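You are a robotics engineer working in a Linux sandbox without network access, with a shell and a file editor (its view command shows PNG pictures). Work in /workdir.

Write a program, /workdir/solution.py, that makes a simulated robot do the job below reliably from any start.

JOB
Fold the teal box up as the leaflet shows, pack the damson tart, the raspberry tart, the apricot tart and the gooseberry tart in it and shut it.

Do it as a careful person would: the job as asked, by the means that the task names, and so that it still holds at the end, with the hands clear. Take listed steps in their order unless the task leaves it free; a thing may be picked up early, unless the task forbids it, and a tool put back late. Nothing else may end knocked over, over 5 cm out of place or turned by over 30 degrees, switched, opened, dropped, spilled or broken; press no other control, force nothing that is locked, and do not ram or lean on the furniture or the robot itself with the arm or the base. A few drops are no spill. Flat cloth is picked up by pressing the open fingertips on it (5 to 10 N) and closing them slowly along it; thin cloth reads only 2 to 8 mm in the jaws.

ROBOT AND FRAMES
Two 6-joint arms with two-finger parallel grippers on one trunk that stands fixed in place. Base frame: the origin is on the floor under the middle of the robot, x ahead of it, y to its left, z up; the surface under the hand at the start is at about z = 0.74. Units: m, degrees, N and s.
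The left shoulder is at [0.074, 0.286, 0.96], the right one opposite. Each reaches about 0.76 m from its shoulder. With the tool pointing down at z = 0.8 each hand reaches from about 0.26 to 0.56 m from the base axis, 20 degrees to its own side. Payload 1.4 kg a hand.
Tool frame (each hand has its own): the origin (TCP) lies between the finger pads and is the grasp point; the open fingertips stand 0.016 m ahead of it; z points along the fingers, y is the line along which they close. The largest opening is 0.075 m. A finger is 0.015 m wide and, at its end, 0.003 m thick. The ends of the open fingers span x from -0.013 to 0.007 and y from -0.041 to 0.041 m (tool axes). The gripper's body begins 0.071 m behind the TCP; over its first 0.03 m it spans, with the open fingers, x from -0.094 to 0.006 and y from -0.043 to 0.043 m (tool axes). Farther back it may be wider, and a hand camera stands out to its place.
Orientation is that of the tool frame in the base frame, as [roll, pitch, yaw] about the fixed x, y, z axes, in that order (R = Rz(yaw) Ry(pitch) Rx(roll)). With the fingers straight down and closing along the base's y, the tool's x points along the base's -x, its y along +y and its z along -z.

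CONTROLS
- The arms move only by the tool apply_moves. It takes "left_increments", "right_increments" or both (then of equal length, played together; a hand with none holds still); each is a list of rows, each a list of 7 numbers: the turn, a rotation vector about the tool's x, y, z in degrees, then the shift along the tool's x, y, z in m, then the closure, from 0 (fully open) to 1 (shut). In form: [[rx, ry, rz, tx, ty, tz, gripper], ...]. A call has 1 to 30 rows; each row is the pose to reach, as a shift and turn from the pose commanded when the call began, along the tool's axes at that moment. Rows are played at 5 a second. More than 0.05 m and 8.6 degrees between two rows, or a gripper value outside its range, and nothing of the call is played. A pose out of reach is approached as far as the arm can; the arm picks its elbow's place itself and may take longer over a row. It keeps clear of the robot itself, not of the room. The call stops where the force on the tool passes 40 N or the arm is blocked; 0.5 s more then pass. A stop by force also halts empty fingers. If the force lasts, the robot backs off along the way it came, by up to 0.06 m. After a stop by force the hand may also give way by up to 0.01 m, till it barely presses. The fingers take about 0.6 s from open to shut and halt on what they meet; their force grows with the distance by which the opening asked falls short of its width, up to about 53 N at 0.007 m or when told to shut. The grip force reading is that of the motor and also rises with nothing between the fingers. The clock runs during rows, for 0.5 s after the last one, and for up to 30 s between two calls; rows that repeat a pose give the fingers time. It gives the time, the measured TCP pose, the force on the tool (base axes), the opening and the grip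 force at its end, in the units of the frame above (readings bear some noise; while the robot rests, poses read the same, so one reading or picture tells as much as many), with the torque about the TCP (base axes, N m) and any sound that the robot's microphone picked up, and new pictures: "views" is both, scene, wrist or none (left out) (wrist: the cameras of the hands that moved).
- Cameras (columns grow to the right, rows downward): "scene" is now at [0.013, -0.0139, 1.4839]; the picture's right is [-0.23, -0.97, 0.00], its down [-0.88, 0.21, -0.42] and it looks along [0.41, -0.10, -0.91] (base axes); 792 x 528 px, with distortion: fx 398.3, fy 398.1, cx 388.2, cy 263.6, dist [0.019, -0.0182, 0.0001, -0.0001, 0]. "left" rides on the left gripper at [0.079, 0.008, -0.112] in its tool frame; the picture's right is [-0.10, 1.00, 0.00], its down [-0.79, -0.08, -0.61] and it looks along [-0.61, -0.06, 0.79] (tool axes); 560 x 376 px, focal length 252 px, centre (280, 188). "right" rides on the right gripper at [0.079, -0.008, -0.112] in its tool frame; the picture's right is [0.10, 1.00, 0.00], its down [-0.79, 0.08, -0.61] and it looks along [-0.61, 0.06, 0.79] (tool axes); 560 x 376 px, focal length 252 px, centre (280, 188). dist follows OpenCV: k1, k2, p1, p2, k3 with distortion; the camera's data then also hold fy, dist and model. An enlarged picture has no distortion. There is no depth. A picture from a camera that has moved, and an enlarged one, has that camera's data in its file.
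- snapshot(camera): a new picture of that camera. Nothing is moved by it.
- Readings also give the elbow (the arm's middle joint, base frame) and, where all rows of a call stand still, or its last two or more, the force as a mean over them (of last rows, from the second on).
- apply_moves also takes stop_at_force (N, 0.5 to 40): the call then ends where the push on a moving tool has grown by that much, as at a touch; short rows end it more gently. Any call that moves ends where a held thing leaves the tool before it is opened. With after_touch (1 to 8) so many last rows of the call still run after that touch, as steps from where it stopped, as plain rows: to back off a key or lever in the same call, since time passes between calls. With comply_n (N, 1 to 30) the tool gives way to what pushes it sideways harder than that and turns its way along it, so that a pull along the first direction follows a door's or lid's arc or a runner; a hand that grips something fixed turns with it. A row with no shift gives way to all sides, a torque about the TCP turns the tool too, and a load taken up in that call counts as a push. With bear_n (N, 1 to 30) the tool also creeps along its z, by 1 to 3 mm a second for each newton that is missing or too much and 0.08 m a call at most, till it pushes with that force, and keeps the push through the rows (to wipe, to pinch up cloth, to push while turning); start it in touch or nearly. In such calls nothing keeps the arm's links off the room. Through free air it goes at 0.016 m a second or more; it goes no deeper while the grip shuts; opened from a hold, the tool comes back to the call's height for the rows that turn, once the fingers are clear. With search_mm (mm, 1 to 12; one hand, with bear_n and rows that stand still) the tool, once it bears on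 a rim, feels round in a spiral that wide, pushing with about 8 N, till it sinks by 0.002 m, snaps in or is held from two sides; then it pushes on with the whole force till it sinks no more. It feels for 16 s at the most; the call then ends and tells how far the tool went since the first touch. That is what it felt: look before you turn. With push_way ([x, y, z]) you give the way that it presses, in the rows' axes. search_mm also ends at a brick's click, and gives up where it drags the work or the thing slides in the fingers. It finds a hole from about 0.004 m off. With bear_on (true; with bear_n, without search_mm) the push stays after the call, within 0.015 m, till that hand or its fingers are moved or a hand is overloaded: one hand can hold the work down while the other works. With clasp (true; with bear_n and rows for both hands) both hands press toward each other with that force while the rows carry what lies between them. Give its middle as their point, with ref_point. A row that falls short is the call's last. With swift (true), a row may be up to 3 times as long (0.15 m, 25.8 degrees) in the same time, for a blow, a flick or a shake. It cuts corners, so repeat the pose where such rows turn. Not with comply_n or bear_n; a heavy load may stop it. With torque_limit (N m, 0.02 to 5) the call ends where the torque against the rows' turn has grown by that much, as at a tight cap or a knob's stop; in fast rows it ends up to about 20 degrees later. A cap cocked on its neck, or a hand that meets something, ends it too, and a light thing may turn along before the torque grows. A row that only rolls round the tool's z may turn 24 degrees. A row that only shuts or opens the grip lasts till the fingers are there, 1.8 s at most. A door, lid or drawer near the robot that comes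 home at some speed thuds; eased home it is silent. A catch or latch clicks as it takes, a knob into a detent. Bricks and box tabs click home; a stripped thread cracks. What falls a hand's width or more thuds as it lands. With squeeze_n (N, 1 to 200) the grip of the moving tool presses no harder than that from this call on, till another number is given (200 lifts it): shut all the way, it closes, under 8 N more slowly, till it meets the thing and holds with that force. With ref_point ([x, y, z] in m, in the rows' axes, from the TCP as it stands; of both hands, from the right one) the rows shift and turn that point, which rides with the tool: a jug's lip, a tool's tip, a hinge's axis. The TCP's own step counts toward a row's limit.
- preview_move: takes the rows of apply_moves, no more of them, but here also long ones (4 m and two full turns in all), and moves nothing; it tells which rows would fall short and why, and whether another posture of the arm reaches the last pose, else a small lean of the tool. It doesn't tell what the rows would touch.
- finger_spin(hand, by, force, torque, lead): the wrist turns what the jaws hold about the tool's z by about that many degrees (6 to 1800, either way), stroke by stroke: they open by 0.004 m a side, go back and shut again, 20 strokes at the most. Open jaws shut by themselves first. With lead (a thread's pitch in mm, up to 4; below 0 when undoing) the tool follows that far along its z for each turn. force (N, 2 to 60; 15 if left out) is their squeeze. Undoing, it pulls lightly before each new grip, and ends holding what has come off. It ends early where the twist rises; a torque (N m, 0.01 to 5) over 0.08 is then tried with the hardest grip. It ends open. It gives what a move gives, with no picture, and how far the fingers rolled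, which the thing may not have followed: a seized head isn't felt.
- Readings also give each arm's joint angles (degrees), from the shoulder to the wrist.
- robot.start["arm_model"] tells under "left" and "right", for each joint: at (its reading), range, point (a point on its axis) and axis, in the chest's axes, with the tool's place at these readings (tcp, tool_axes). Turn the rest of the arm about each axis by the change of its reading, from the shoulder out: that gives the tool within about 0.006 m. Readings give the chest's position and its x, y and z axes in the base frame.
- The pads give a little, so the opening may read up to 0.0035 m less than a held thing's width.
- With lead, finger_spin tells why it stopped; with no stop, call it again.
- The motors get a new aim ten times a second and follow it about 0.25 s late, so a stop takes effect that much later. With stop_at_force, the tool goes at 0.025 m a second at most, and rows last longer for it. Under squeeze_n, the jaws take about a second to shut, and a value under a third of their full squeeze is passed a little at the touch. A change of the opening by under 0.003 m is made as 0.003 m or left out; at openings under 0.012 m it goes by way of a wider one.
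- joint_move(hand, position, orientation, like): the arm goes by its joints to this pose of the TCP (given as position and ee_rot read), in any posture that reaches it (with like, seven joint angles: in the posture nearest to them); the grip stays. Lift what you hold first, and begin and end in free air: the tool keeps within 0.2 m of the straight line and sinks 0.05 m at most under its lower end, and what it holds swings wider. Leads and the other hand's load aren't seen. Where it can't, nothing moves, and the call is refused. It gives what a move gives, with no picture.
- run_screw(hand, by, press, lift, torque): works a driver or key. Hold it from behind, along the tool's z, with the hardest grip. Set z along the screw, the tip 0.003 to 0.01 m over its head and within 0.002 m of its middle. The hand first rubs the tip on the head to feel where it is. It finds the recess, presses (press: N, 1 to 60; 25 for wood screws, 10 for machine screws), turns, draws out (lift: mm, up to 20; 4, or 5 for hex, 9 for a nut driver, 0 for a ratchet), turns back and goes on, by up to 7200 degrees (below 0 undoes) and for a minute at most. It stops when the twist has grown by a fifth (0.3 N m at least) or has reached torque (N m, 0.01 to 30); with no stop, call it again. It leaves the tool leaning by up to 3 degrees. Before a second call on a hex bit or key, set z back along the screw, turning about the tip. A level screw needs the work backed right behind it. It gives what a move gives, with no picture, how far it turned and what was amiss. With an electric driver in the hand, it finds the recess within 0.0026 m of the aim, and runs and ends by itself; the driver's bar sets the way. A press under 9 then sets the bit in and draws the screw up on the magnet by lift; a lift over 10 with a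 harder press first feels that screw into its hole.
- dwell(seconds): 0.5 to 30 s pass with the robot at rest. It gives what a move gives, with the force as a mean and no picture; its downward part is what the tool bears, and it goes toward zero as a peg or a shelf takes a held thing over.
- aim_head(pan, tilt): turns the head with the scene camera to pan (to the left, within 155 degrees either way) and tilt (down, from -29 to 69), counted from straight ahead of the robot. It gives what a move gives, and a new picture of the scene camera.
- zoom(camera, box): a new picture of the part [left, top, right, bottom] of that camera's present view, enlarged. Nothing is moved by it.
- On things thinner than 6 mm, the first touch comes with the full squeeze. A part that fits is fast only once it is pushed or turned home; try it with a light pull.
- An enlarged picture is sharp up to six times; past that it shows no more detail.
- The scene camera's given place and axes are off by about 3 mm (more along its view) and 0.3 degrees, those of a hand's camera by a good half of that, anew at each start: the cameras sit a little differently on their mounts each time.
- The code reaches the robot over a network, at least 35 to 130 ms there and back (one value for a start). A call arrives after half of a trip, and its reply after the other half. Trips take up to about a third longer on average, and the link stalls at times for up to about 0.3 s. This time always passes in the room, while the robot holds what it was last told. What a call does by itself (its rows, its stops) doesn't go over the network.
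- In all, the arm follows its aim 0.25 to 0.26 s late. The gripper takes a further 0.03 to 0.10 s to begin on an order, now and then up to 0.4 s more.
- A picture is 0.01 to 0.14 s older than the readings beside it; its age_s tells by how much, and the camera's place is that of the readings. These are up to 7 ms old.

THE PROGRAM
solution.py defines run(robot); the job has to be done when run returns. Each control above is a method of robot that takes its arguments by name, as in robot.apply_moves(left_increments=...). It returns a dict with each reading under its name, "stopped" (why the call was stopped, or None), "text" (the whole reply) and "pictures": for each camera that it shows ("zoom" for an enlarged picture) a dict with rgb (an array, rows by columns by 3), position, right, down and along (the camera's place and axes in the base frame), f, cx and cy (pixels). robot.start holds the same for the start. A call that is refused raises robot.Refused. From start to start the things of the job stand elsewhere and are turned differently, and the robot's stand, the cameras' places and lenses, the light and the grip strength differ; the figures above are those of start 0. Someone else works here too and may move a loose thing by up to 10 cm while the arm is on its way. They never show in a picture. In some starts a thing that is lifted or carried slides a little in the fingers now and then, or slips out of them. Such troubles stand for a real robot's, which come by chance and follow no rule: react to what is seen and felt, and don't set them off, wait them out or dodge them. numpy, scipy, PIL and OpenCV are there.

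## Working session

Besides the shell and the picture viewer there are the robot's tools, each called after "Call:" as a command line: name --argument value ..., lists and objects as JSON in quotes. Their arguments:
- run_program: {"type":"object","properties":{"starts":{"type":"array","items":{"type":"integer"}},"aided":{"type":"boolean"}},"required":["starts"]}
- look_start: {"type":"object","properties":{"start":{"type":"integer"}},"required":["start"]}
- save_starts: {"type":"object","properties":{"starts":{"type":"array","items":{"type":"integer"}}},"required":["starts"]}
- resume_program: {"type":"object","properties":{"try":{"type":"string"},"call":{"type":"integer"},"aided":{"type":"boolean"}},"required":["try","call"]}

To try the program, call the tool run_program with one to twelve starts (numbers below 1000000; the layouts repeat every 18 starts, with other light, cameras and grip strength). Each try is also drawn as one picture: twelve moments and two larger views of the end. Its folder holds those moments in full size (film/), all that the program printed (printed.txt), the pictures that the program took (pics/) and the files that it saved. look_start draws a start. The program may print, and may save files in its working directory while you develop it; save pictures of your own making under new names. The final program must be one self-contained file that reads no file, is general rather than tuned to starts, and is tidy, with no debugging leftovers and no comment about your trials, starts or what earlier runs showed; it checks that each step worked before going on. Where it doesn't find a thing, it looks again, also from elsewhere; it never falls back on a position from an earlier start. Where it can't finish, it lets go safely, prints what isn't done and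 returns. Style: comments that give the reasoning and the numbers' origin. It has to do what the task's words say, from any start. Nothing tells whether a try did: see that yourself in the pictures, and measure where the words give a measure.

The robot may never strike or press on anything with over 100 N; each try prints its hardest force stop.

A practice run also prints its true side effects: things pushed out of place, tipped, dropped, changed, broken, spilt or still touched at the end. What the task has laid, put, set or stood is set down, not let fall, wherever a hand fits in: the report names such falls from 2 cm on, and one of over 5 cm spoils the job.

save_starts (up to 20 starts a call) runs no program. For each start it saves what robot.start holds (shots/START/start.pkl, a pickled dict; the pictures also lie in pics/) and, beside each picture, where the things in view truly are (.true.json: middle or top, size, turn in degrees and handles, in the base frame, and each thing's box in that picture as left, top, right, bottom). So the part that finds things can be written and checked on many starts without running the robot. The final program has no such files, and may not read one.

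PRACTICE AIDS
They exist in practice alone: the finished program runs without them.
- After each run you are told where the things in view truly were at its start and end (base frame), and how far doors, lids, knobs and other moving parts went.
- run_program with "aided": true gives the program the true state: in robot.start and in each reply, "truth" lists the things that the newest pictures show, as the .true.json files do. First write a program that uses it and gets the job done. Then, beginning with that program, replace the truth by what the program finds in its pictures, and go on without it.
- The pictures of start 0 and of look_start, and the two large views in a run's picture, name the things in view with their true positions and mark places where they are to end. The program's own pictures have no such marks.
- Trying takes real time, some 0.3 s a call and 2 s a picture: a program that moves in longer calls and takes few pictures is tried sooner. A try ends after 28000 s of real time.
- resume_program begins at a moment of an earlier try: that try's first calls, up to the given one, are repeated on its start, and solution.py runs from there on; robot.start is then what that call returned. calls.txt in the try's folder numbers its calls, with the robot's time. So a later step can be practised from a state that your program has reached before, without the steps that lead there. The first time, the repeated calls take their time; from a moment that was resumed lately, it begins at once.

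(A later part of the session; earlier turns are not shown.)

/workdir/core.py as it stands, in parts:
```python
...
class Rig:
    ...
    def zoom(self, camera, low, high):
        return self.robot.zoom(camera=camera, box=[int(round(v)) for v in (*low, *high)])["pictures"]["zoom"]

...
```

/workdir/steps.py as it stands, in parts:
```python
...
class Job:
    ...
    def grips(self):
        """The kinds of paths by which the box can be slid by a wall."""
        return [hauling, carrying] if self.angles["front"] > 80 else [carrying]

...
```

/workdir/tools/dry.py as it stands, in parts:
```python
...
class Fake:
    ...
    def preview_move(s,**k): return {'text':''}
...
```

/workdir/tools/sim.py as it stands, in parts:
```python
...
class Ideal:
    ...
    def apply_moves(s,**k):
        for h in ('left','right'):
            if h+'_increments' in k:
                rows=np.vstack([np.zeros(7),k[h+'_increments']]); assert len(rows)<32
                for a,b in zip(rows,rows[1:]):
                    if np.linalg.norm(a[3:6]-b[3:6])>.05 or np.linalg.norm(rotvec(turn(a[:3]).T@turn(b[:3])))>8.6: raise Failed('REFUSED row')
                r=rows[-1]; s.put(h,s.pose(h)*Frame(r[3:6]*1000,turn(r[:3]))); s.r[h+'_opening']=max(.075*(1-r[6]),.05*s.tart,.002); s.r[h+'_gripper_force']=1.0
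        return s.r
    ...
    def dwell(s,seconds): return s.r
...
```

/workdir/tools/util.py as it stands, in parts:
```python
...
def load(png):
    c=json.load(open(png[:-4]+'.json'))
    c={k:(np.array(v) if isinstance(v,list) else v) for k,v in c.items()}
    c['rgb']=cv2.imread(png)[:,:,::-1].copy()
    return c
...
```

```bash
cd /workdir && sed -n 305,335p steps.py && cat core.py
```

```text
        room, middle = self.free_room(), self.box.toward(goal, 0.5)
        routes = [[a.toward(b, t) for a, b in ((self.box, via), (via, goal)) for t in np.linspace(0.2, 1, 5)]
                  for via in (middle, Frame(self.box.p, goal.R), Frame(goal.p, self.box.R), middle + 50 * EY, middle + -40 * EX)]
        for count in (10, 7, 5, 3):
            for route in sorted(routes, key=lambda route: -min(*map(room, route), 12)):
                poses = [self.box.inverse() * pose for pose in [self.box] + route[:count]]
                if (np.abs(difference(poses[-1], Frame())).max() > 1 and min(map(room, route[:count])) > min(room(self.box), 6) - 2
                        and (plans := self.choose(self.box, [paths(self.angles, poses)], 1))):
                    if self.angles["front"] < 80:
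                        self.guesses = [{name: a} for name in ("sideL", "sideR") for a in range(0, 125, 2)]
                    slide(*plans)
                    self.box = route[count - 1]
                    return True
        return False

    def drag(self, plan):
        arm, slide, away = self.approach(plan)
        self.reach(arm, slide[:1], step=8, squeeze_n=15)
        self.rig.move(arm, slide[1:], step=12)
        self.rig.move(arm, away)

    def grip_card(self, arm, around, squeeze):
        self.reach(arm, around, step=10, squeeze_n=squeeze)
        self.rig.jaws(arm, 0, rows=1)
        if arm.opening < 0.8:  # on the card the jaws read 2 mm
            raise Failed("the %s hand missed the card" % arm.name)

    def handle(self, plan, seconds=0, squeeze=30):
        """Grip the card, go out along a path, stay there while the crease takes a set, come back and let go."""
        arm, around, out, back, away = self.approach(plan)
        self.grip_card(arm, around, squeeze)
"""Fold the teal box as its leaflet shows, pack the four tarts in it and shut it.

The box is modelled as panels on creases, and that model is fitted to the head's pictures after every
act: it tells where the box lies and whether the act worked. Each arm first learns its own errors from
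its camera's views of the flat blank. The hands' paths are laid out in the box's frame, several for each
act; the one with the most room is taken, and the box is slid to a better place where none has enough.
"""

import contextlib
import functools
import itertools
import re

import cv2
import numpy as np
from scipy.optimize import least_squares
from scipy.spatial import cKDTree
from scipy.spatial.distance import cdist
from scipy.spatial.transform import Rotation

# Lengths are in mm, angles in degrees and forces in N, except at the robot's interface.
EX, EY, EZ = np.eye(3)
TABLE = 740.0


class Failed(Exception):
    """A step that could not be brought off."""


def vec(*v):
    return np.array(v, float)


def unit(v):
    return np.asarray(v, float) / np.linalg.norm(v)


def cross(a, b):
    return vec(a[1] * b[2] - a[2] * b[1], a[2] * b[0] - a[0] * b[2], a[0] * b[1] - a[1] * b[0])


def sin(a):
    return np.sin(a * (np.pi / 180))


def cos(a):
    return np.cos(a * (np.pi / 180))


def atan2(y, x):
    return np.degrees(np.arctan2(y, x))


def turn(rotvec):
    return cv2.Rodrigues(np.radians(np.asarray(rotvec, float)))[0]


def rotvec(R):
    return np.degrees(Rotation.from_matrix(R).as_rotvec())


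def axes(z, x):
    """The orientation whose z is as given and whose x is as near to the given one as can be."""
    z = unit(z)
    x = unit(np.asarray(x, float) - z * np.dot(x, z))
    return np.stack([x, cross(z, x), z], 1)


class Frame:
    """A place and an orientation."""

    def __init__(self, p=(0, 0, 0), R=np.eye(3)):
        self.p, self.R = np.array(p, float), R

    def __call__(self, points):
        return np.asarray(points, float) @ self.R.T + self.p

    def __mul__(self, other):
        return Frame(self(other.p), self.R @ other.R)

    def __add__(self, shift):
        return Frame(self.p + shift, self.R)

    def local(self, points):
        return (np.asarray(points, float) - self.p) @ self.R

    def inverse(self):
        return Frame(-self.p @ self.R, self.R.T)

    def toward(self, other, t):
        return Frame(self.p + t * (other.p - self.p), self.R @ turn(t * rotvec(self.R.T @ other.R)))

    @property
    def yaw(self):
        return atan2(self.R[1, 0], self.R[0, 0])


def level(x, y, z, yaw):
    return Frame((x, y, z), turn(yaw * EZ))


def placed(point, R, tool_point):
    """The tool's pose that has orientation R and one of its points at a given place."""
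    return Frame(np.asarray(point, float) - R @ np.asarray(tool_point, float), R)


# ---------------------------------------------------------------- arms

# Link lengths and joint ranges follow from robot.start["arm_model"]. The joints are base yaw,
# shoulder, elbow, wrist pitch, wrist yaw and roll.
UPPER_ARM, FOREARM, ELBOW_BEND, WRIST_LINK = 264.0, 252.3, 13.76, 74.0
WRIST_TO_TCP = vec(44.0, 0, 166.3)
JOINT_LOW, JOINT_HIGH = vec(-148, -88, 2, -88, 2, -118), vec(173, 118, 175, 88, 178, 118)
# N mm a radian, from how far each joint gives under a known push, the links' own flex included.
JOINT_STIFFNESS = vec(160, 250, 250, 21.5, 11.7, 10.8) * 1000
FULL_OPENING = 75.0
TIP = vec(0, 0, 17.5)  # the fingers touch 1.5 mm ahead of where they are seen to end


def fingertip(side, opening):
    """The middle of one finger's end, on the pad's side, in tool axes."""
    return TIP + EY * side * opening / 2


def lowest_corner(pitch):
    """Where the shut fingers touch a level face, with the hand leaning to its camera's side by pitch."""
    return TIP + 5 * np.sign(pitch) * EX


def forward(side, q):
    """The tool's pose at joint angles q, with a point on each joint's axis and that axis."""
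    out = vec(cos(-side * q[0]), sin(-side * q[0]), 0)
    across = cross(EZ, out)

    def rising(angle):
        return cos(angle) * out + sin(angle) * EZ

    foot = vec(60, 300 * side, 960)
    shoulder = foot + 20 * out
    elbow = shoulder + UPPER_ARM * rising(90 - q[1])
    pitch = elbow + FOREARM * rising(90 - q[1] - q[2] + ELBOW_BEND)
    link = rising(90 - q[1] - q[2] - q[3])
    wrist = pitch + WRIST_LINK * link
    z = link * cos(q[4] - 90) + across * side * sin(q[4] - 90)
    x = rising(-q[1] - q[2] - q[3])
    x = x * cos(q[5]) - side * cross(z, x) * sin(q[5])
    R = np.stack([x, cross(z, x), z], 1)
    return (Frame(wrist + R @ WRIST_TO_TCP, R), np.array([foot, shoulder, elbow, pitch, wrist, wrist]),
            np.array([-side * EZ, across, across, across, side * cross(link, across), -side * z]))


def inverse(side, tool):
    """The joint angles (elbow up) for a pose or a stack of poses; nan where the arm is too short or too long."""
    wrist = tool.p - tool.R @ WRIST_TO_TCP - vec(60, 300 * side, 960)
    yaw = atan2(wrist[..., 1], wrist[..., 0])

    def out(v):
        return cos(yaw) * v[..., 0] + sin(yaw) * v[..., 1]

    x, y, z = (tool.R[..., i] for i in range(3))
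    dip = atan2(-z[..., 2], out(z))
    r, h = out(wrist) - WRIST_LINK * cos(dip) - 20, wrist[..., 2] + WRIST_LINK * sin(dip)
    span = np.hypot(r, h)
    span = np.where((span > 50) & (span < UPPER_ARM + FOREARM + 3), np.minimum(span, UPPER_ARM + FOREARM - 0.01), np.nan)
    upper = atan2(h, r) + np.degrees(np.arccos((UPPER_ARM ** 2 + span ** 2 - FOREARM ** 2) / (2 * UPPER_ARM * span)))
    fore = atan2(h - UPPER_ARM * sin(upper), r - UPPER_ARM * cos(upper))
    aside = np.degrees(np.arcsin(np.clip(cos(yaw) * z[..., 1] - sin(yaw) * z[..., 0], -1, 1)))
    roll = atan2(sin(dip) * out(y) + cos(dip) * y[..., 2], -sin(dip) * out(x) - cos(dip) * x[..., 2])
    return np.stack([-side * yaw, 90 - upper, upper - fore + ELBOW_BEND, dip + fore - ELBOW_BEND,
                     90 + side * aside, -side * roll], -1)


def hand_gap(points, opening):
    """How far points, in tool axes, are from the hand; below zero within it."""
    x, y, z = points[:, 0], np.abs(points[:, 1]), points[:, 2]
    thick = np.interp(z, (-50, -12, 16), (23, 6.8, 2.2))
    flare = np.interp(z, (-54, -42, -26, 16), (-97, -60, -42, -5.5))
    finger = np.max([z - 16, -58 - z, x - 6, 0.73 * (flare - x), opening / 2 - y, y - opening / 2 - thick], 0)
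    body = np.max([z + 56, -210 - z, x - 8, -97 - x, y - 45], 0)
    camera = np.max([z + 103, -140 - z, x - 104, -x, y - 22], 0)
    return np.minimum(np.minimum(finger, body), camera)


def hand_outline(opening):
    """The hand's corners in tool axes, apart from the fingers' ends."""
    fingers = [(x, s * (opening / 2 + thick), z) for s in (1, -1)
               for x, z, thick in ((6, -12, 7), (-30, -12, 7), (6, -50, 23), (-60, -42, 20))]
    body = [(x, s * 45, z) for s in (1, -1) for x, z in ((8, -58), (-97, -54), (8, -200), (-97, -200))]
    camera = [(104, s * 22, z) for s in (1, -1) for z in (-103, -137)]
    return np.array(fingers + body + camera, float)


def hand_skin():
    grid = np.mgrid[-95:104:16.5, -42:43:14, -205:17:17].reshape(3, -1).T
    gap = hand_gap(grid, 0)
    return grid[(gap < 2) & (gap > -14)]


HAND_SKIN, FOREARM_RADIUS = hand_skin(), 40.0


def forearm(side, q):
    """Points along the middle of the forearm and the wrist."""
    joints = forward(side, q)[1]
    return np.vstack([np.linspace(joints[2], joints[3], 7), joints[4]])


def body_gap(points):
    """How far points are from the room that the robot keeps free round its stand and its shoulders."""
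    x, y, z = points[:, 0], np.abs(points[:, 1]), points[:, 2]
    return min(np.max([x - 172, y - 440, z - 878], 0).min(), np.max([x - 128, y - 345, z - 985], 0).min())


class Way:
    """A point of a path: the tool's true pose, the opening, the force that a point of the tool exerts, and
    where the box has been taken by then."""

    def __init__(self, tool, opening=None, force=(0, 0, 0), at=TIP, box=Frame()):
        self.tool, self.opening, self.box = tool, opening, box
        self.force, self.at = np.array(force, float), np.array(at, float)

    def on(self, box):
        """From the box's frame to the robot's."""
        return Way(box * self.tool, self.opening, box.R @ self.force, self.at, box * self.box)

    def toward(self, other, t):
        return Way(self.tool.toward(other.tool, t), self.opening + t * (other.opening - self.opening),
                   self.force + t * (other.force - self.force), self.at + t * (other.at - self.at))


def thinned(ways):
    """A path without the points that all but repeat the one before."""
    kept = ways[-1:]
    for way in ways[-2::-1]:
        change = way.tool.inverse() * kept[0].tool
        if np.linalg.norm(change.p) > 8 or np.linalg.norm(rotvec(change.R)) > 2:
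            kept.insert(0, way)
    return kept


# What the readings don't show. The links bend by so many degrees for each metre of the hand's lever about
# a joint, and the tool sits a little off. The rest has to be learnt each time: the offsets of the six joints,
# and the shift and the lean of the arm's foot. All are from the hands' cameras' places over the blank.
SAG, TOOL_SHIFT = vec(0, 1.5, 0, 7.3, 8.2, 4), vec(1.3, 0, 0.5)
USUAL_ERROR = vec(0, 0, 0, 0, 0, 0, 0, 0, 0, 0, -0.9)
ERROR_SPREAD = vec(1, 1, 1, 4, 3, 3, 15, 5, 4, 0.3, 0.3)


def torques(side, q, point, force):
    """What a force at a point of the tool takes from each joint."""
    tool, points, directions = forward(side, q)
    return (directions * np.cross(tool(point) - points, force)).sum(1)


def sag(side, q):
    return SAG * torques(side, q, (-30, 0, -110), -EZ) / 1000


def bounded(turns):
    """The foot's error shows only as far as 11 degrees of the joints make it: less near a straight elbow or a square wrist."""
    return turns / np.maximum(np.linalg.norm(turns, axis=-1, keepdims=True) / 11.3, 1)


class Arm:
    """One arm: what its readings truly mean, and what it has been told last."""

    def __init__(self, name, reply):
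        self.name, self.side = name, 1 if name == "left" else -1
        self.mount, self.calibrated, self.parked = None, False, False
        self.correct(USUAL_ERROR)
        self.take(reply)
        self.way = Way(self.tool, self.opening)
        self.settle()

    def correct(self, error):
        foot, lean = vec(60, 300 * self.side, 960), turn((*error[9:11], 0))
        self.error, self.foot = error, Frame(foot + error[6:9] - lean @ foot, lean)

    def take(self, reply):
        turned = Rotation.from_euler("xyz", reply[self.name + "_ee_rot"], degrees=True).as_matrix()
        self.read = Frame(vec(*reply[self.name + "_position"]) * 1000, turned)
        self.q = np.delete(vec(*reply[self.name + "_joint angles"]), 2)
        fine = inverse(self.side, self.read)  # the pose is given more finely than the angles
        if np.abs(fine - self.q).max() < 3:
            self.q = fine
        self.tool = self.true(self.q)
        self.bulk = self.tool(HAND_SKIN), forearm(self.side, self.q + self.error[:6])
        self.opening = reply[self.name + "_opening"] * 1000
        self.grip = reply[self.name + "_gripper_force"]
        self.force = vec(*reply[self.name + "_force"])

    def settle(self):
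        """Go on from where the arm stands, as the robot does after a stop."""
        self.told, self.way = self.read, Way(self.tool, self.way.opening)

    def pose(self, angles):
        """The tool's pose at some angles of the joints, with the foot's error."""
        return self.foot * forward(self.side, angles)[0] * Frame(TOOL_SHIFT)

    def joints(self, tool):
        """The reverse of that."""
        return inverse(self.side, self.foot.inverse() * (tool + tool.R @ -TOOL_SHIFT))

    def bulk_at(self, tool):
        """Points on the hand, and along the middle of the forearm."""
        return tool(HAND_SKIN), forearm(self.side, self.joints(tool))

    def unread(self, q):
        """All the errors, as what the joints have beyond the angles that are read."""
        tool, points, directions = forward(self.side, q)
        slopes = np.c_[np.radians(np.cross(directions, tool.p - points)), directions].T
        turns = np.linalg.lstsq(slopes, (*self.foot(tool.p) - tool.p, *self.error[9:11], 0), rcond=None)[0]
        return self.error[:6] + sag(self.side, q + self.error[:6]) + bounded(turns)

    def true(self, q):
        """The tool's pose at the angles that are read."""
        return forward(self.side, q + self.unread(q))[0] * Frame(TOOL_SHIFT)

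    def aim(self, way):
        """The true angles at a way, and how far beyond them to aim for its force: the joints are springs."""
        angles = inverse(self.side, way.tool + way.tool.R @ -TOOL_SHIFT)
        return angles, way.force.any() and np.degrees(torques(self.side, angles, way.at, way.force) / JOINT_STIFFNESS)

    def order(self, way):
        """The pose to tell the robot."""
        q = angles = sum(self.aim(way))
        if np.isnan(angles).any():
            raise Failed("a pose is out of the %s arm's reach" % self.name)
        for _ in range(6):
            q = angles - self.unread(q)
        return forward(self.side, q)[0]

    def margin(self, way):
        """The room, in degrees, to a joint's stop or to the straight elbow."""
        angles, beyond = self.aim(way)
        q = angles + beyond - bounded(angles - self.joints(way.tool)) - self.error[:6]
        room = np.minimum(np.minimum(q - JOINT_LOW, JOINT_HIGH - q).min(-1), (q[..., 2] - ELBOW_BEND - 12) / 2)
        return np.where(np.isnan(room), -90.0, room)

    def rows(self, ways, step):
        """The path cut into rows of at most step mm; a repeated way is a row that stands still."""
        rows, last = [], self.way
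        for way in ways:
            way = Way(way.tool, last.opening if way.opening is None else way.opening, way.force, way.at)
            a, b = self.order(last), self.order(way)
            # Three mm count as a degree; the robot takes 8.6 degrees a row at the most.
            count = max(np.linalg.norm(b.p - a.p) / step, np.linalg.norm(rotvec(a.R.T @ b.R)) / min(7, step / 3), 1)
            count = int(np.ceil(count - 1e-6))
            rows += [last.toward(way, (i + 1) / count) for i in range(count)]
            last = way
        return rows

    def tell(self, ways):
        """One row for each way, as the robot takes them."""
        start, rows = self.told.inverse(), []
        for self.way, self.told in [(way, self.order(way)) for way in ways]:
            change, closure = start * self.told, np.clip(1 - self.way.opening / FULL_OPENING, 0, 1)
            rows.append([float(v) for v in (*rotvec(change.R), *change.p / 1000, closure)])
        return {self.name + "_increments": rows}


class Rig:
    """The robot, moved along paths of true poses."""

    def __init__(self, robot):
        self.robot, self.reply = robot, robot.start
        self.left, self.right = Arm("left", robot.start), Arm("right", robot.start)
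        self.clicks, self.tried = 0, []

    def take(self, reply):
        self.reply = reply
        self.left.take(reply)
        self.right.take(reply)
        self.clicks += reply["text"].lower().count("click")

    def move(self, arm, ways, step=25, holding=False, **options):
        """Play a path at step mm a row (a fifth of a second). Tells why it stopped, if it met something."""
        rows = arm.rows(ways, step)
        while rows:
            self.take(self.robot.apply_moves(**arm.tell(rows[:30]), views="none", **options))
            stop, played = self.reply["stopped"], 30
            if stop:
                played = int(row[1]) if (row := re.search(r"row (\d+)", stop)) else 1
                arm.way = rows[:played][-1]
                arm.settle()
                if "left the tool" not in stop:
                    return stop
                if holding:  # else it was only card that sprang off the fingers, and the path goes on
                    raise Failed("the %s hand lost its hold" % arm.name)
            rows = rows[played:]
        return None

    def together(self, left, right):
        """Play two paths at once, a way of each to a row."""
        self.take(self.robot.apply_moves(**self.left.tell(left), **self.right.tell(right), views="none"))
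        if self.reply["stopped"]:
            self.left.settle()
            self.right.settle()
            raise Failed("the hands met something")

    def sync(self, arm):
        """Rows count from the pose that the robot was told last; only a move by the joints names it outright."""
        told = arm.order(arm.way)
        angles = Rotation.from_matrix(told.R).as_euler("xyz", degrees=True)
        self.take(self.robot.joint_move(hand=arm.name, position=(told.p / 1000).tolist(), orientation=angles.tolist(),
                                        like=np.insert(arm.q, 2, 0).tolist()))
        arm.told = told

    def zoom(self, camera, low, high):
        return self.robot.zoom(camera=camera, box=[int(round(v)) for v in (*low, *high)])["pictures"]["zoom"]

    def wait(self, seconds):
        self.take(self.robot.dwell(seconds=seconds))

    def jaws(self, arm, opening, rows=3, **options):
        way = Way(arm.way.tool, opening, arm.way.force, arm.way.at)
        return self.move(arm, [way] * rows, **options)

    def clearance(self, arm, tool, opening, points, other=None):
        """The room between an arm at a pose and the table, the robot itself, some points and the other arm's bulk."""
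        skin, limb = other or (self.right if arm is self.left else self.left).bulk
        mine = forearm(arm.side, arm.joints(tool))
        corners = tool(hand_outline(opening))
        room = min(corners[:, 2].min() - TABLE, body_gap(corners), body_gap(mine) - FOREARM_RADIUS + 10)
        for things, radius in ((points, 0), (skin, 12), (limb, FOREARM_RADIUS)):
            if len(things):
                room = min(room, hand_gap(tool.local(things), opening).min() - radius,
                           cdist(mine, things).min() - radius - FOREARM_RADIUS)
        return room

    def travel(self, arm, tool, opening, points):
        """Up, across by the joints and down to a pose, just so high that the table and the points are missed."""
        def raised(pose, height):
            """Straight up as far as the wrist allows, and the rest with the shoulder."""
            for rise in np.arange(height, -1, -10):
                if rise < 10 or arm.margin(Way(pose + rise * EZ)) > 2:
                    q = arm.joints(pose + rise * EZ)
                    return [arm.joints(pose), q, q - vec(0, (height - rise) / 5, 0, 0, 0, 0)]

        def line(a, b):
            count = int(np.abs((b - a) * vec(1.5, 1.5, 1.5, 1, 1, 1)).max() / 4) + 1
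            return [arm.pose(a + t * (b - a)) for t in np.arange(1, count + 1) / count]

        def room(poses, openings):
            return min(self.clearance(arm, pose, wide, points) for pose in poses for wide in openings)

        start, before = arm.way.tool, arm.way.opening
        if np.isnan(arm.joints(start) + arm.joints(tool)).any():
            raise Failed("a pose is out of the %s arm's reach" % arm.name)
        paths = []
        for height in (40, 70, 100, 140, 180, 230, 280, 340):
            up, down = (raised(pose, max(TABLE + height - pose(TIP)[2], 0)) for pose in (start, tool))
            rising, across = line(*up[:2]) + line(*up[1:]), line(up[2], down[2])
            sinking = line(down[2], down[1]) + line(down[1], down[0])
            # The ends may be as close to things as they have to be; between them the hand keeps 20 mm off.
            spare = min(room(rising, [before]) - min(room([start], [before]) - 2, 8),
                        room(sinking, [opening]) - min(room([tool], [opening]) - 2, 8),
                        room(across, [FULL_OPENING]) - 20, min(pose(TIP)[2] for pose in across) - TABLE - 35)
            paths.append((spare, [Way(pose, before) for pose in rising] + [Way(pose, opening) for pose in across + sinking]))
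            if spare >= 0:
                break
        spare, ways = max(paths, key=lambda path: path[0])
        if spare < -12:
            raise Failed("the %s arm finds no free way" % arm.name)
        if self.move(arm, thinned(ways), step=40):
            raise Failed("the %s arm met something on its way" % arm.name)
        astray = arm.told.inverse() * arm.read
        if np.linalg.norm(astray.p) > 8 or np.linalg.norm(rotvec(astray.R)) > 3:
            self.sync(arm)
```

```bash
cd /workdir && cat solution.py; cat /tmp/g.py
```

```text
import numpy as np, pickle
from scipy.spatial.transform import Rotation
def run(robot):
    row = lambda w, d=(0, 0, 0): [0, 0, 0, *map(float, d), 1 - w / 75]
    last = [robot.start['clock']]; R = Rotation.from_euler('xyz', robot.start['right_ee_rot'], degrees=True).as_matrix(); L = []
    def move(*ws, **k):
        r = robot.apply_moves(right_increments=[row(w) for w in ws], views='none', **k); dt = r['clock'] - last[0]; last[0] = r['clock']
        return dt, int(r['stopped'][15]) if r['stopped'] else 0, r['right_opening'] * 1000
    def read(n):
        rs = [robot.dwell(seconds=.5) for _ in range(n)]; last[0] = rs[-1]['clock']; return np.mean([r['right_gripper_force'] for r in rs]), min(r['right_opening'] for r in rs) * 1000
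    def centre():
        move(70); r = robot.zoom(camera='scene', box=[400, 170, 532, 258]); c = [t['centre'] for t in r['truth'] if 'rasp' in t['name']][0]
        d = np.array(c) - (0.576, -0.036, 0.761) + (0.570, -0.0392, 0.7765) - robot.dwell(seconds=.5)['right_position']
        robot.apply_moves(right_increments=[row(70, d @ R)] * 2, views='none'); move(57)
    move(65, squeeze_n=200)
    for cycle in range(20):
        centre()
        for w in (49, 48.2, 47.4, 46.6):
            for kind in 'ABC':
                if kind == 'C': move(w + 4.5)
                a = move(w + 4, w) if kind == 'A' else move(w)
                L.append((kind, w, *a, *read(2))); move(58)
    pickle.dump(L, open('grips.pkl', 'wb'))
import pickle,glob,numpy as np
L=pickle.load(open(sorted(glob.glob('/workdir/runs/*/grips.pkl'))[-1],'rb'))
for k,w in sorted({l[:2] for l in L}):
    a=np.array([l[2:] for l in L if l[:2]==(k,w)]); f=lambda i:'%.1f/%.1f/%.1f'%tuple(np.percentile(a[:,i],(0,50,100)))
    print(k,w,len(a),'t',f(0),'stops',(a[:,1]>0).sum(),'o',f(2),'g',f(3),'omin',f(4))
```

```bash
cd /workdir && python3 /tmp/g.py; python3 - <<'E'
import pickle,glob,numpy as np
for f in sorted(glob.glob('/workdir/runs/*/grips.pkl'))[-1:]:
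    L=pickle.load(open(f,'rb')); print(f)
    for i,l in enumerate(L):
        if l[2]>1.55 and l[0]!='A' or l[2]>1.95 or l[5]>3 or l[6]<l[1]-0.6: print(i,l[0],np.round(l[1:],1))
E
```

```text
A 46.6 20 t 1.0/1.2/1.7 stops 9 o 44.6/46.4/47.9 g 0.3/0.8/1.8 omin 44.8/46.4/46.9
A 47.4 20 t 0.9/1.2/6.0 stops 0 o 45.8/47.3/47.9 g 0.2/0.5/3.6 omin 39.0/47.1/47.9
A 48.2 20 t 0.9/1.1/1.5 stops 1 o 47.9/48.5/48.6 g 0.0/0.3/1.2 omin 47.9/48.5/48.6
A 49 20 t 0.9/1.0/1.8 stops 1 o 48.5/48.8/49.6 g 0.0/0.1/0.8 omin 48.5/48.8/49.6
B 46.6 20 t 0.7/1.1/1.7 stops 9 o 44.8/46.5/47.9 g 0.1/0.7/2.6 omin 45.6/46.5/46.7
B 47.4 20 t 0.8/1.0/5.5 stops 1 o 45.4/47.3/48.5 g 0.1/0.6/9.0 omin 41.4/47.1/47.7
B 48.2 20 t 0.7/1.0/5.6 stops 0 o 47.9/48.5/48.6 g 0.0/0.2/1.0 omin 47.9/48.5/48.6
B 49 20 t 0.7/0.9/1.7 stops 1 o 48.5/48.8/49.6 g 0.0/0.1/0.6 omin 48.5/48.8/49.6
C 46.6 20 t 0.7/1.0/1.7 stops 8 o 45.0/46.5/47.7 g 0.1/0.7/1.4 omin 45.0/46.5/46.7
C 47.4 20 t 0.7/1.0/1.6 stops 0 o 46.0/47.3/47.9 g 0.1/0.4/2.6 omin 46.0/47.2/47.7
C 48.2 20 t 0.7/0.9/5.6 stops 1 o 47.3/48.5/48.6 g 0.0/0.1/1.5 omin 47.3/48.5/48.6
C 49 20 t 0.7/0.9/1.4 stops 1 o 48.1/48.8/49.6 g 0.0/0.1/1.4 omin 48.1/48.8/49.6
/workdir/runs/123_start141/grips.pkl
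1 B [49.   1.7  1.  49.   0.6 49. ]
2 C [49.   1.4  1.  48.1  1.4 48.1]
5 C [48.2  0.9  1.  47.3  1.5 47.3]
6 A [47.4  1.2  0.  45.8  2.6 45.8]
7 B [47.4  0.9  1.  46.4  2.  46.4]
8 C [47.4  0.9  0.  46.   2.6 46. ]
10 B [46.6  0.9  1.  45.6  2.6 45.6]
16 B [48.2  5.5  0.  48.5  0.6 48.5]
17 C [48.2  5.6  0.  48.5  0.3 48.5]
19 B [47.4  1.7  0.  48.5  0.4 47.1]
28 B [48.2  5.6  0.  48.5  0.5 48.5]
71 C [46.6  0.7  0.  45.   1.4 45. ]
83 C [46.6  0.9  1.  45.   1.2 45. ]
94 B [46.6  1.7  0.  47.9  1.  46.2]
100 B [48.2  5.6  0.  48.5  0.  48.5]
101 C [48.2  5.5  0.  48.6  0.5 48.6]
103 B [47.4  1.6  0.  48.5  9.  41.4]
104 C [47.4  1.6  0.  47.9  0.  47.1]
150 A [47.4  2.1  0.  47.9  0.8 44.3]
151 B [47.4  1.6  0.  46.9  0.8 46.9]
163 B [47.4  5.5  0.  47.7  0.6 47.7]
174 A [47.4  1.7  0.  47.9  3.6 39. ]
175 B [47.4  0.8  0.  45.4  0.3 46.5]
179 C [46.6  1.7  0.  47.7  0.1 46.7]
211 B [47.4  5.5  0.  47.7  0.6 47.7]
213 A [46.6  1.4  0.  44.8  0.8 44.8]
214 B [46.6  1.7  0.  47.7  1.  45.8]
215 C [46.6  1.7  0.  47.7  1.  45.8]
234 A [47.4  6.   0.  47.7  0.4 47.7]
235 B [47.4  5.5  0.  47.7  1.  47.7]
238 B [46.6  1.7  0.  47.7  0.  46.7]
239 C [46.6  1.7  0.  46.5  0.2 46.4]
```

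```bash
cd /workdir && cat > solution.py <<'E'
import numpy as np, pickle
from scipy.spatial.transform import Rotation
def run(robot):
    row = lambda w, d=(0, 0, 0): [0, 0, 0, *map(float, d), 1 - w / 75]
    last = [robot.start['clock']]; R = Rotation.from_euler('xyz', robot.start['right_ee_rot'], degrees=True).as_matrix(); L = []
    r = robot.preview_move(right_increments=[row(60)]); print(list(r), r['text'][:300])
    def play(rows, **k):
        r = robot.apply_moves(right_increments=rows, views='none', **k); dt = r['clock'] - last[0]; last[0] = r['clock']
        return dt, int(r['stopped'][15]) if r['stopped'] else 0, r['right_opening'] * 1000
    move = lambda *ws, **k: play([row(w) for w in ws], **k)
    def read(n):
        rs = [robot.dwell(seconds=.5) for _ in range(n)]; last[0] = rs[-1]['clock']; return [r['right_gripper_force'] for r in rs] + [r['right_opening'] * 1000 for r in rs]
    def centre():
        move(70); r = robot.zoom(camera='scene', box=[400, 170, 532, 258]); c = [t['centre'] for t in r['truth'] if 'rasp' in t['name']][0]
        d = np.array(c) - (0.576, -0.036, 0.761) + (0.570, -0.0392, 0.7765) - robot.dwell(seconds=.5)['right_position']
        robot.apply_moves(right_increments=[row(70, d @ R)] * 2, views='none'); move(57)
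    move(65, squeeze_n=200)
    for cycle in range(16):
        centre()
        for w in (47.4, 47.0, 46.6, 46.0, 45.2):
            for kind in 'MN':
                move(w + 4.5)
                a = play([row(w, (0.0015, 0, 0)), row(w)]) if kind == 'M' else play([[0, 2, 0, 0, 0, 0, 1 - w / 75], row(w)])
                L.append((kind, w, *a, *read(4))); move(58)
    pickle.dump(L, open('grips.pkl', 'wb'))
E
cat > /tmp/g.py <<'E'
import pickle,glob,numpy as np
L=pickle.load(open(sorted(glob.glob('/workdir/runs/*/grips.pkl'))[-1],'rb'))
for k,w in sorted({l[:2] for l in L}):
    a=np.array([l[2:] for l in L if l[:2]==(k,w)]); n=(a.shape[1]-3)//2; f=lambda v:'%.1f/%.1f/%.1f'%tuple(np.percentile(v,(0,50,100)))
    print(k,w,len(a),'t',f(a[:,0]),'stops',(a[:,1]>0).sum(),'o',f(a[:,2]),'g',f(a[:,3:3+n].mean(1)),'gmax %.1f'%a[:,3:3+n].max(),'omin',f(a[:,3+n:].min(1)))
for i,l in enumerate(L):
    o=np.array([l[4],*l[5+n:]])
    if np.ptp(o)>0.8: print(i,l[0],' '.join('%.1f'%v for v in l[1:]))
E
```

```text
(no output)
```

Call:
resume_program --try "120_start141" --call 583 --aided true

```text
start 141: the program ran to its end; ended at 2698 s after 1202 calls; force stops 0; side effects: sr tart raspberry broken; picture: runs/124_start141/film.png
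truly, at the start (base frame, m): teal box middle [0.328, 0.155, 0.741], turned -5.0 degrees; damson tart middle [0.567, -0.12, 0.761], turned 84.0 degrees; teal box inside top [0.328, 0.157, 0.743], turned -5.0 degrees; raspberry tart middle [0.576, -0.036, 0.761], turned 107.0 degrees; apricot tart middle [0.477, -0.11, 0.761], turned 130.0 degrees; gooseberry tart middle [0.487, -0.026, 0.761], turned 153.0 degrees; teal box left front ear middle [0.213, 0.052, 0.741], turned to -0.0 degrees (shut 90.0, open 0.0); teal box front wall middle [0.318, 0.045, 0.741], turned to -0.0 degrees (shut 90.0, open 0.0); teal box left side middle [0.222, 0.164, 0.741], turned to 0.0 degrees (shut 90.0, open 0.0); teal box wall top middle [0.316, 0.018, 0.741], turned to -0.0 degrees (shut 90.0, open 0.0); teal box inner wall middle [0.314, -0.009, 0.741], turned to 0.0 degrees (shut 90.0, open 0.0); teal box right front ear middle [0.424, 0.035, 0.741], turned to -0.0 degrees (shut 90.0, open 0.0); teal box right side middle [0.433, 0.147, 0.741], turned to 0.0 degrees (shut 90.0, open 0.0); teal box left back ear middle [0.232, 0.274, 0.741], turned to 0.0 degrees (shut 90.0, open 0.0); teal box back wall middle [0.337, 0.266, 0.741], turned to -0.0 degrees (shut 90.0, open 0.0); teal box right back ear middle [0.442, 0.256, 0.741], turned to 0.0 degrees (shut 90.0, open 0.0)
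truly, at the end (base frame, m): teal box middle [0.423, 0.143, 0.741], turned 15.0 degrees; damson tart middle [0.451, 0.189, 0.752], turned 84.0 degrees; teal box inside top [0.422, 0.145, 0.743], turned 15.0 degrees; raspberry tart middle [0.576, -0.023, 0.761], turned 121.0 degrees; apricot tart middle [0.478, -0.11, 0.761], turned 130.0 degrees; gooseberry tart middle [0.487, -0.026, 0.761], turned 153.0 degrees; cooling board middle [0.527, -0.073, 0.746], turned 84.0 degrees; teal box front wall middle [0.445, 0.059, 0.766], turned to 89.4 degrees (shut 90.0, open 0.0); teal box wall top middle [0.444, 0.063, 0.79], turned to 86.6 degrees (shut 90.0, open 0.0); teal box inner wall middle [0.443, 0.066, 0.766], turned to 92.5 degrees (shut 90.0, open 0.0); teal box right side middle [0.502, 0.164, 0.766], turned to 89.2 degrees (shut 90.0, open 0.0); teal box left side middle [0.344, 0.123, 0.766], turned to 89.2 degrees (shut 90.0, open 0.0); teal box right back ear middle [0.455, 0.239, 0.766], turned to 87.5 degrees (shut 90.0, open 0.0); teal box left back ear middle [0.348, 0.211, 0.766], turned to 87.0 degrees (shut 90.0, open 0.0); teal box back wall middle [0.396, 0.248, 0.753], turned to 27.8 degrees (shut 90.0, open 0.0); teal box lid flap middle [0.354, 0.407, 0.856], turned to 71.3 degrees (shut 90.0, open 0.0)
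truly, parts that move: teal box left front ear turns from 90 (shut) to 0 (open) degrees: -0 at the start, -0 to -0 on the way, -0 at the end; teal box front wall turns from 90 (shut) to 0 (open) degrees: -0 at the start, -0 to 89.4 on the way, 89.4 at the end; teal box left side turns from 90 (shut) to 0 (open) degrees: 0 at the start, 0 to 89.2 on the way, 89.2 at the end; teal box wall top turns from 90 (shut) to 0 (open) degrees: -0 at the start, -0 to 86.6 on the way, 86.6 at the end; teal box inner wall turns from 90 (shut) to 0 (open) degrees: 0 at the start, 0 to 92.5 on the way, 92.5 at the end; teal box right front ear turns from 90 (shut) to 0 (open) degrees: -0 at the start, -0 to -0 on the way, -0 at the end; teal box right side turns from 90 (shut) to 0 (open) degrees: 0 at the start, 0 to 89.2 on the way, 89.2 at the end; teal box left back ear turns from 90 (shut) to 0 (open) degrees: 0 at the start, 0 to 87 on the way, 87 at the end
['stopped', 'text', 'every row is in reach', 'truth', 'pictures'] every row is in reach
```

```bash
cd /workdir && python3 /tmp/g.py
```

```text
M 45.2 16 t 0.9/1.5/1.9 stops 16 o 43.9/45.0/45.4 g 0.3/1.2/1.8 gmax 2.4 omin 43.9/45.0/45.4
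M 46.0 16 t 0.9/1.3/1.5 stops 12 o 44.1/45.8/47.1 g 0.3/0.8/1.5 gmax 1.7 omin 44.6/45.7/46.2
M 46.6 16 t 0.9/1.0/1.7 stops 5 o 45.0/46.5/46.9 g 0.3/0.8/1.4 gmax 1.9 omin 45.0/46.5/46.9
M 47.0 16 t 0.9/1.0/1.3 stops 1 o 45.2/47.2/47.3 g 0.2/0.5/1.6 gmax 4.4 omin 45.4/47.1/47.3
M 47.4 16 t 0.9/0.9/1.7 stops 0 o 46.2/47.2/47.7 g 0.1/0.5/4.1 gmax 11.6 omin 46.9/47.3/47.7
N 45.2 16 t 1.0/1.5/1.7 stops 14 o 43.5/45.1/46.4 g 0.6/0.8/1.3 gmax 1.9 omin 43.7/45.0/45.4
N 46.0 16 t 1.0/1.5/1.8 stops 12 o 44.6/46.0/47.1 g 0.3/0.7/1.4 gmax 1.9 omin 44.6/45.8/46.2
N 46.6 16 t 0.9/1.1/1.8 stops 6 o 45.0/46.5/46.9 g 0.2/0.7/1.1 gmax 1.5 omin 45.0/46.5/46.9
N 47.0 16 t 0.9/1.0/1.5 stops 2 o 45.2/47.2/47.5 g 0.1/0.4/1.4 gmax 1.6 omin 45.4/47.2/47.5
N 47.4 16 t 0.9/1.0/1.4 stops 0 o 45.4/47.3/47.9 g 0.1/0.4/1.7 gmax 1.9 omin 46.5/47.3/47.9
0 M 47.4 1.7 0.0 46.2 11.6 1.9 1.7 1.4 47.3 47.3 47.3 47.3
22 M 47.0 0.9 0.0 45.2 4.4 0.8 0.9 0.4 46.9 46.7 46.9 46.9
51 N 47.4 1.1 0.0 45.4 0.1 0.5 1.4 0.3 48.5 46.5 46.5 46.5
136 M 46.0 1.5 0.0 47.1 0.6 0.4 1.2 0.9 47.1 45.2 45.2 45.2
137 N 46.0 1.2 0.0 47.1 0.1 0.2 0.6 0.9 47.1 45.2 45.2 45.2
146 M 46.0 0.9 0.0 44.1 0.0 0.9 0.7 1.6 46.9 45.2 45.2 45.2
159 N 45.2 1.5 2.0 46.4 0.6 0.9 0.3 0.5 44.6 44.6 44.6 44.6
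```

```bash
cd /workdir && python3 - <<'E'
s=open('solution.py').read()
s=s[:s.index("    move(65, squeeze_n=200)")].replace("    r = robot.preview_move(right_increments=[row(60)]); print(list(r), r['text'][:300])\n","")
open('/tmp/head.py','w').write(s)
s+='''    move(65, squeeze_n=2)
    for cycle in range(20):
        centre()
        for w in (48.2, 47.4, 47.0, 46.6) * 3:
            a = move(w + 3.5, w)
            L.append(('S2', w, *a, *read(3))); move(56)
    pickle.dump(L, open('grips.pkl', 'wb'))
'''
open('solution.py','w').write(s)
E
```

```text
(no output)
```

Call:
resume_program --try "120_start141" --call 583 --aided true

```text
start 141: the program ran to its end; ended at 2789 s after 1301 calls; force stops 0; side effects: sr tart raspberry broken; picture: runs/125_start141/film.png
truly, at the start (base frame, m): teal box middle [0.328, 0.155, 0.741], turned -5.0 degrees; damson tart middle [0.567, -0.12, 0.761], turned 84.0 degrees; teal box inside top [0.328, 0.157, 0.743], turned -5.0 degrees; raspberry tart middle [0.576, -0.036, 0.761], turned 107.0 degrees; apricot tart middle [0.477, -0.11, 0.761], turned 130.0 degrees; gooseberry tart middle [0.487, -0.026, 0.761], turned 153.0 degrees; teal box left front ear middle [0.213, 0.052, 0.741], turned to -0.0 degrees (shut 90.0, open 0.0); teal box front wall middle [0.318, 0.045, 0.741], turned to -0.0 degrees (shut 90.0, open 0.0); teal box left side middle [0.222, 0.164, 0.741], turned to 0.0 degrees (shut 90.0, open 0.0); teal box wall top middle [0.316, 0.018, 0.741], turned to -0.0 degrees (shut 90.0, open 0.0); teal box inner wall middle [0.314, -0.009, 0.741], turned to 0.0 degrees (shut 90.0, open 0.0); teal box right front ear middle [0.424, 0.035, 0.741], turned to -0.0 degrees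 (shut 90.0, open 0.0); teal box right side middle [0.433, 0.147, 0.741], turned to 0.0 degrees (shut 90.0, open 0.0); teal box left back ear middle [0.232, 0.274, 0.741], turned to 0.0 degrees (shut 90.0, open 0.0); teal box back wall middle [0.337, 0.266, 0.741], turned to -0.0 degrees (shut 90.0, open 0.0); teal box right back ear middle [0.442, 0.256, 0.741], turned to 0.0 degrees (shut 90.0, open 0.0)
truly, at the end (base frame, m): teal box middle [0.423, 0.143, 0.741], turned 15.0 degrees; damson tart middle [0.451, 0.189, 0.752], turned 84.0 degrees; teal box inside top [0.422, 0.145, 0.743], turned 15.0 degrees; raspberry tart middle [0.579, -0.038, 0.761], turned 108.0 degrees; apricot tart middle [0.477, -0.11, 0.761], turned 130.0 degrees; gooseberry tart middle [0.487, -0.026, 0.761], turned 153.0 degrees; cooling board middle [0.527, -0.073, 0.746], turned 84.0 degrees; teal box front wall middle [0.445, 0.059, 0.766], turned to 89.4 degrees (shut 90.0, open 0.0); teal box wall top middle [0.444, 0.063, 0.79], turned to 86.6 degrees (shut 90.0, open 0.0); teal box inner wall middle [0.443, 0.066, 0.766], turned to 92.5 degrees (shut 90.0, open 0.0); teal box right side middle [0.502, 0.164, 0.766], turned to 89.2 degrees (shut 90.0, open 0.0); teal box left side middle [0.344, 0.123, 0.766], turned to 89.2 degrees (shut 90.0, open 0.0); teal box right back ear middle [0.455, 0.239, 0.766], turned to 87.5 degrees (shut 90.0, open 0.0); teal box left back ear middle [0.348, 0.211, 0.766], turned to 87.0 degrees (shut 90.0, open 0.0); teal box back wall middle [0.396, 0.248, 0.753], turned to 27.8 degrees (shut 90.0, open 0.0); teal box lid flap middle [0.354, 0.407, 0.856], turned to 71.3 degrees (shut 90.0, open 0.0)
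truly, parts that move: teal box left front ear turns from 90 (shut) to 0 (open) degrees: -0 at the start, -0 to -0 on the way, -0 at the end; teal box front wall turns from 90 (shut) to 0 (open) degrees: -0 at the start, -0 to 89.4 on the way, 89.4 at the end; teal box left side turns from 90 (shut) to 0 (open) degrees: 0 at the start, 0 to 89.2 on the way, 89.2 at the end; teal box wall top turns from 90 (shut) to 0 (open) degrees: -0 at the start, -0 to 86.6 on the way, 86.6 at the end; teal box inner wall turns from 90 (shut) to 0 (open) degrees: 0 at the start, 0 to 92.5 on the way, 92.5 at the end; teal box right front ear turns from 90 (shut) to 0 (open) degrees: -0 at the start, -0 to -0 on the way, -0 at the end; teal box right side turns from 90 (shut) to 0 (open) degrees: 0 at the start, 0 to 89.2 on the way, 89.2 at the end; teal box left back ear turns from 90 (shut) to 0 (open) degrees: 0 at the start, 0 to 87 on the way, 87 at the end
```

```bash
cd /workdir && python3 /tmp/g.py | head -50
```

```text
S2 46.6 60 t 0.9/1.2/1.5 stops 25 o 43.5/46.2/47.3 g 0.2/0.6/1.2 gmax 1.6 omin 46.0/46.7/46.9
S2 47.0 60 t 0.9/1.1/1.8 stops 7 o 43.9/46.9/47.7 g 0.1/0.5/1.3 gmax 1.4 omin 46.0/47.0/47.5
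S2 47.4 60 t 0.9/1.1/1.6 stops 1 o 46.2/46.9/47.7 g 0.1/0.5/1.1 gmax 1.5 omin 46.2/46.9/47.7
S2 48.2 60 t 0.9/1.1/1.7 stops 1 o 46.4/47.1/49.0 g 0.0/0.4/0.8 gmax 1.3 omin 46.4/47.1/49.0
51 S2 46.6 1.5 2.0 43.5 0.9 1.0 0.3 46.9 46.7 46.7
55 S2 46.6 1.1 0.0 45.8 0.5 0.7 0.9 46.9 46.9 46.9
59 S2 46.6 1.4 2.0 43.5 1.0 0.9 0.6 46.9 46.9 46.9
67 S2 46.6 1.4 2.0 43.5 0.1 0.9 0.8 46.7 46.7 46.7
71 S2 46.6 1.4 2.0 43.5 0.6 0.5 0.7 46.7 46.7 46.7
75 S2 46.6 1.1 0.0 45.4 0.1 0.4 0.0 46.7 46.7 46.7
91 S2 46.6 1.4 2.0 43.5 0.7 0.5 1.0 46.9 46.9 46.9
95 S2 46.6 1.4 2.0 43.7 0.5 0.2 0.8 46.9 46.9 46.9
107 S2 46.6 1.2 0.0 46.2 0.7 0.8 1.0 47.1 46.9 46.9
111 S2 46.6 1.5 2.0 43.9 0.4 0.4 0.8 46.9 46.9 46.9
115 S2 46.6 1.4 2.0 43.7 0.4 0.4 0.9 46.9 46.9 46.9
119 S2 46.6 1.4 2.0 43.7 0.8 0.1 0.2 46.9 46.9 46.9
126 S2 47.0 1.4 2.0 43.9 0.7 0.7 1.0 47.1 47.1 47.1
127 S2 46.6 1.5 2.0 44.6 0.0 0.1 1.1 46.9 46.9 46.9
131 S2 46.6 1.2 0.0 46.0 0.2 0.3 0.7 47.1 46.9 46.9
139 S2 46.6 1.1 0.0 45.4 1.3 0.4 0.9 46.9 46.9 46.9
151 S2 46.6 1.4 2.0 43.7 0.8 0.4 0.6 46.9 46.9 46.9
158 S2 47.0 1.4 2.0 43.9 1.2 0.3 0.2 47.1 47.1 47.1
159 S2 46.6 1.4 2.0 43.5 0.4 0.9 0.3 46.9 46.9 46.9
167 S2 46.6 1.1 0.0 45.4 0.6 0.7 0.4 46.9 46.9 46.9
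174 S2 47.0 1.1 0.0 46.0 0.7 1.0 0.1 47.1 47.1 47.1
183 S2 46.6 1.4 2.0 43.5 0.9 0.4 0.0 46.7 46.7 46.7
187 S2 46.6 1.4 2.0 43.5 1.0 0.4 0.9 46.7 46.7 46.7
191 S2 46.6 1.4 2.0 43.5 0.6 0.7 0.5 46.7 46.7 46.7
199 S2 46.6 1.4 2.0 43.5 0.3 0.1 0.2 46.9 46.9 46.9
203 S2 46.6 1.4 2.0 43.5 0.2 0.2 1.0 46.7 46.7 46.7
211 S2 46.6 1.4 2.0 43.5 1.0 0.8 0.4 46.7 46.7 46.7
215 S2 46.6 1.1 0.0 45.4 0.7 0.7 0.9 46.9 46.9 46.9
227 S2 46.6 1.4 2.0 44.3 0.5 1.1 0.3 46.7 46.7 46.7
231 S2 46.6 1.4 2.0 43.5 1.0 0.6 0.7 46.9 46.9 46.9
235 S2 46.6 1.2 0.0 46.0 0.8 0.2 0.4 46.9 46.9 46.9
```

```bash
cd /workdir && python3 - <<'E'
import pickle,glob,numpy as np
L=pickle.load(open('runs/123_start141/grips.pkl','rb'))
print('123 w46.6', ' '.join('%.1f@%.1f'%(l[5],l[6]) for l in L if l[1]==46.6))
L=pickle.load(open('runs/124_start141/grips.pkl','rb'))
print('124 w45.2', ' '.join('%.1f@%.1f'%(np.mean(l[5:9]),l[-1]) for l in L if l[1]==45.2))
L=pickle.load(open('runs/125_start141/grips.pkl','rb'))
print('125 w46.6', ' '.join('%.1f@%.1f'%(np.mean(l[5:8]),l[-1]) for l in L if l[1]==46.6))
for l in L[:14]: print(l[0],' '.join('%.1f'%v for v in l[1:]))
E
ls runs/125_start141/pics | head -5; cat runs/125_start141/pics/*true.json 2>/dev/null | head -c 600
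```

```text
123 w46.6 1.8@46.9 2.6@45.6 1.2@46.4 0.9@46.4 0.7@46.5 0.8@46.5 0.7@46.4 0.8@46.5 0.9@46.7 0.8@46.5 0.2@46.5 0.8@46.7 0.8@46.5 0.5@46.5 0.4@46.7 0.6@46.5 0.7@46.7 1.4@45.0 0.9@46.5 0.4@46.7 1.2@45.0 0.9@46.7 1.1@46.2 0.9@46.4 0.6@46.4 0.8@46.5 0.1@46.5 1.1@46.4 0.6@46.5 0.4@46.5 0.8@46.4 0.6@46.4 0.5@46.5 1.1@46.4 0.7@46.4 0.6@46.5 1.1@46.2 0.6@46.4 0.8@46.5 0.9@46.2 1.1@46.4 0.8@46.5 0.6@46.0 0.9@46.7 0.1@46.7 0.7@46.4 0.7@46.5 0.3@46.5 0.4@46.5 0.9@46.4 0.4@46.5 0.8@44.8 1.1@45.8 1.0@45.8 0.3@46.4 0.4@46.4 0.7@46.5 1.1@46.0 0.1@46.7 0.2@46.4
124 w45.2 1.8@44.3 1.3@45.4 1.5@44.8 1.2@45.0 1.2@45.0 1.3@45.4 1.6@45.0 1.2@45.2 1.2@45.2 1.3@45.4 1.2@45.2 0.7@45.2 1.2@45.0 0.7@45.2 0.8@45.0 1.1@45.2 0.8@45.0 0.7@45.0 0.9@45.0 0.8@45.0 0.8@44.8 0.9@45.0 1.0@44.8 0.8@45.0 1.4@43.9 0.8@45.0 1.5@43.9 0.6@44.8 0.3@45.4 1.2@43.7 0.7@45.2 0.6@44.6
125 w46.6 0.8@46.5 1.1@46.7 0.7@46.4 1.2@46.0 0.3@46.9 1.0@46.4 0.7@46.4 0.4@46.9 0.4@46.9 0.7@46.9 0.4@46.9 0.5@46.9 0.7@46.7 0.7@46.9 0.8@46.9 0.8@46.7 0.6@46.7 0.6@46.7 0.2@46.7 0.6@46.2 0.8@46.5 0.7@46.0 0.7@46.9 0.5@46.9 0.5@46.9 0.7@46.9 0.8@46.9 0.5@46.9 0.6@46.9 0.4@46.9 0.6@46.4 0.4@46.9 0.4@46.9 0.7@46.9 0.9@46.9 0.5@46.4 0.8@46.9 0.6@46.9 0.9@46.4 0.5@46.9 0.5@46.9 0.6@46.9 0.3@46.4 0.6@46.4 0.5@46.5 0.4@46.7 0.8@46.7 0.6@46.7 0.7@46.4 0.2@46.9 0.5@46.7 0.4@46.7 0.7@46.7 0.8@46.9 0.7@46.2 0.4@46.7 0.6@46.7 0.8@46.9 0.5@46.9 0.7@46.4
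S2 48.2 1.7 2.0 48.5 0.4 0.7 0.6 48.5 48.5 48.5
S2 47.4 1.4 0.0 46.7 0.9 0.9 1.1 46.7 46.7 46.7
S2 47.0 1.7 2.0 47.3 0.2 0.3 0.6 47.5 47.5 47.5
S2 46.6 1.2 0.0 46.5 0.6 0.7 1.1 46.5 46.5 46.5
S2 48.2 1.1 0.0 46.7 0.0 1.1 0.9 46.7 46.7 46.7
S2 47.4 1.2 0.0 46.9 0.3 0.5 0.5 46.9 46.9 46.9
S2 47.0 1.0 0.0 46.9 0.9 0.8 0.5 46.9 46.9 46.9
S2 46.6 1.1 0.0 46.5 0.9 0.8 1.6 46.7 46.7 46.7
S2 48.2 1.2 0.0 46.9 0.0 0.8 0.1 46.9 46.9 46.9
S2 47.4 1.6 0.0 46.2 0.3 1.5 1.2 46.2 46.2 46.2
S2 47.0 1.1 0.0 47.3 0.8 0.0 0.2 47.3 47.3 47.3
S2 46.6 1.4 2.0 46.4 0.6 0.3 1.1 46.4 46.4 46.4
S2 48.2 1.1 0.0 47.5 0.7 0.1 0.8 47.5 47.5 47.5
S2 47.4 1.2 0.0 47.7 0.5 0.5 0.9 47.7 47.7 47.7
1039_zoom.json
1039_zoom.png
1105_zoom.json
1105_zoom.png
1171_zoom.json
```

```bash
cd /workdir && cat /tmp/head.py > solution.py && cat >> solution.py <<'E'
    move(65, squeeze_n=200)
    def show():
        r = robot.zoom(camera='scene', box=[400, 170, 532, 258]); print([t for t in r['truth'] if 'rasp' in t['name']][0])
    show()
    for cycle in range(16):
        centre()
        for w in (45.6,) * 10:
            a = move(w + 7.5, w + 4, w)
            L.append(('D', w, *a, *read(3))); move(57)
    show()
    pickle.dump(L, open('grips.pkl', 'wb'))
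E
```

```text
(no output)
```

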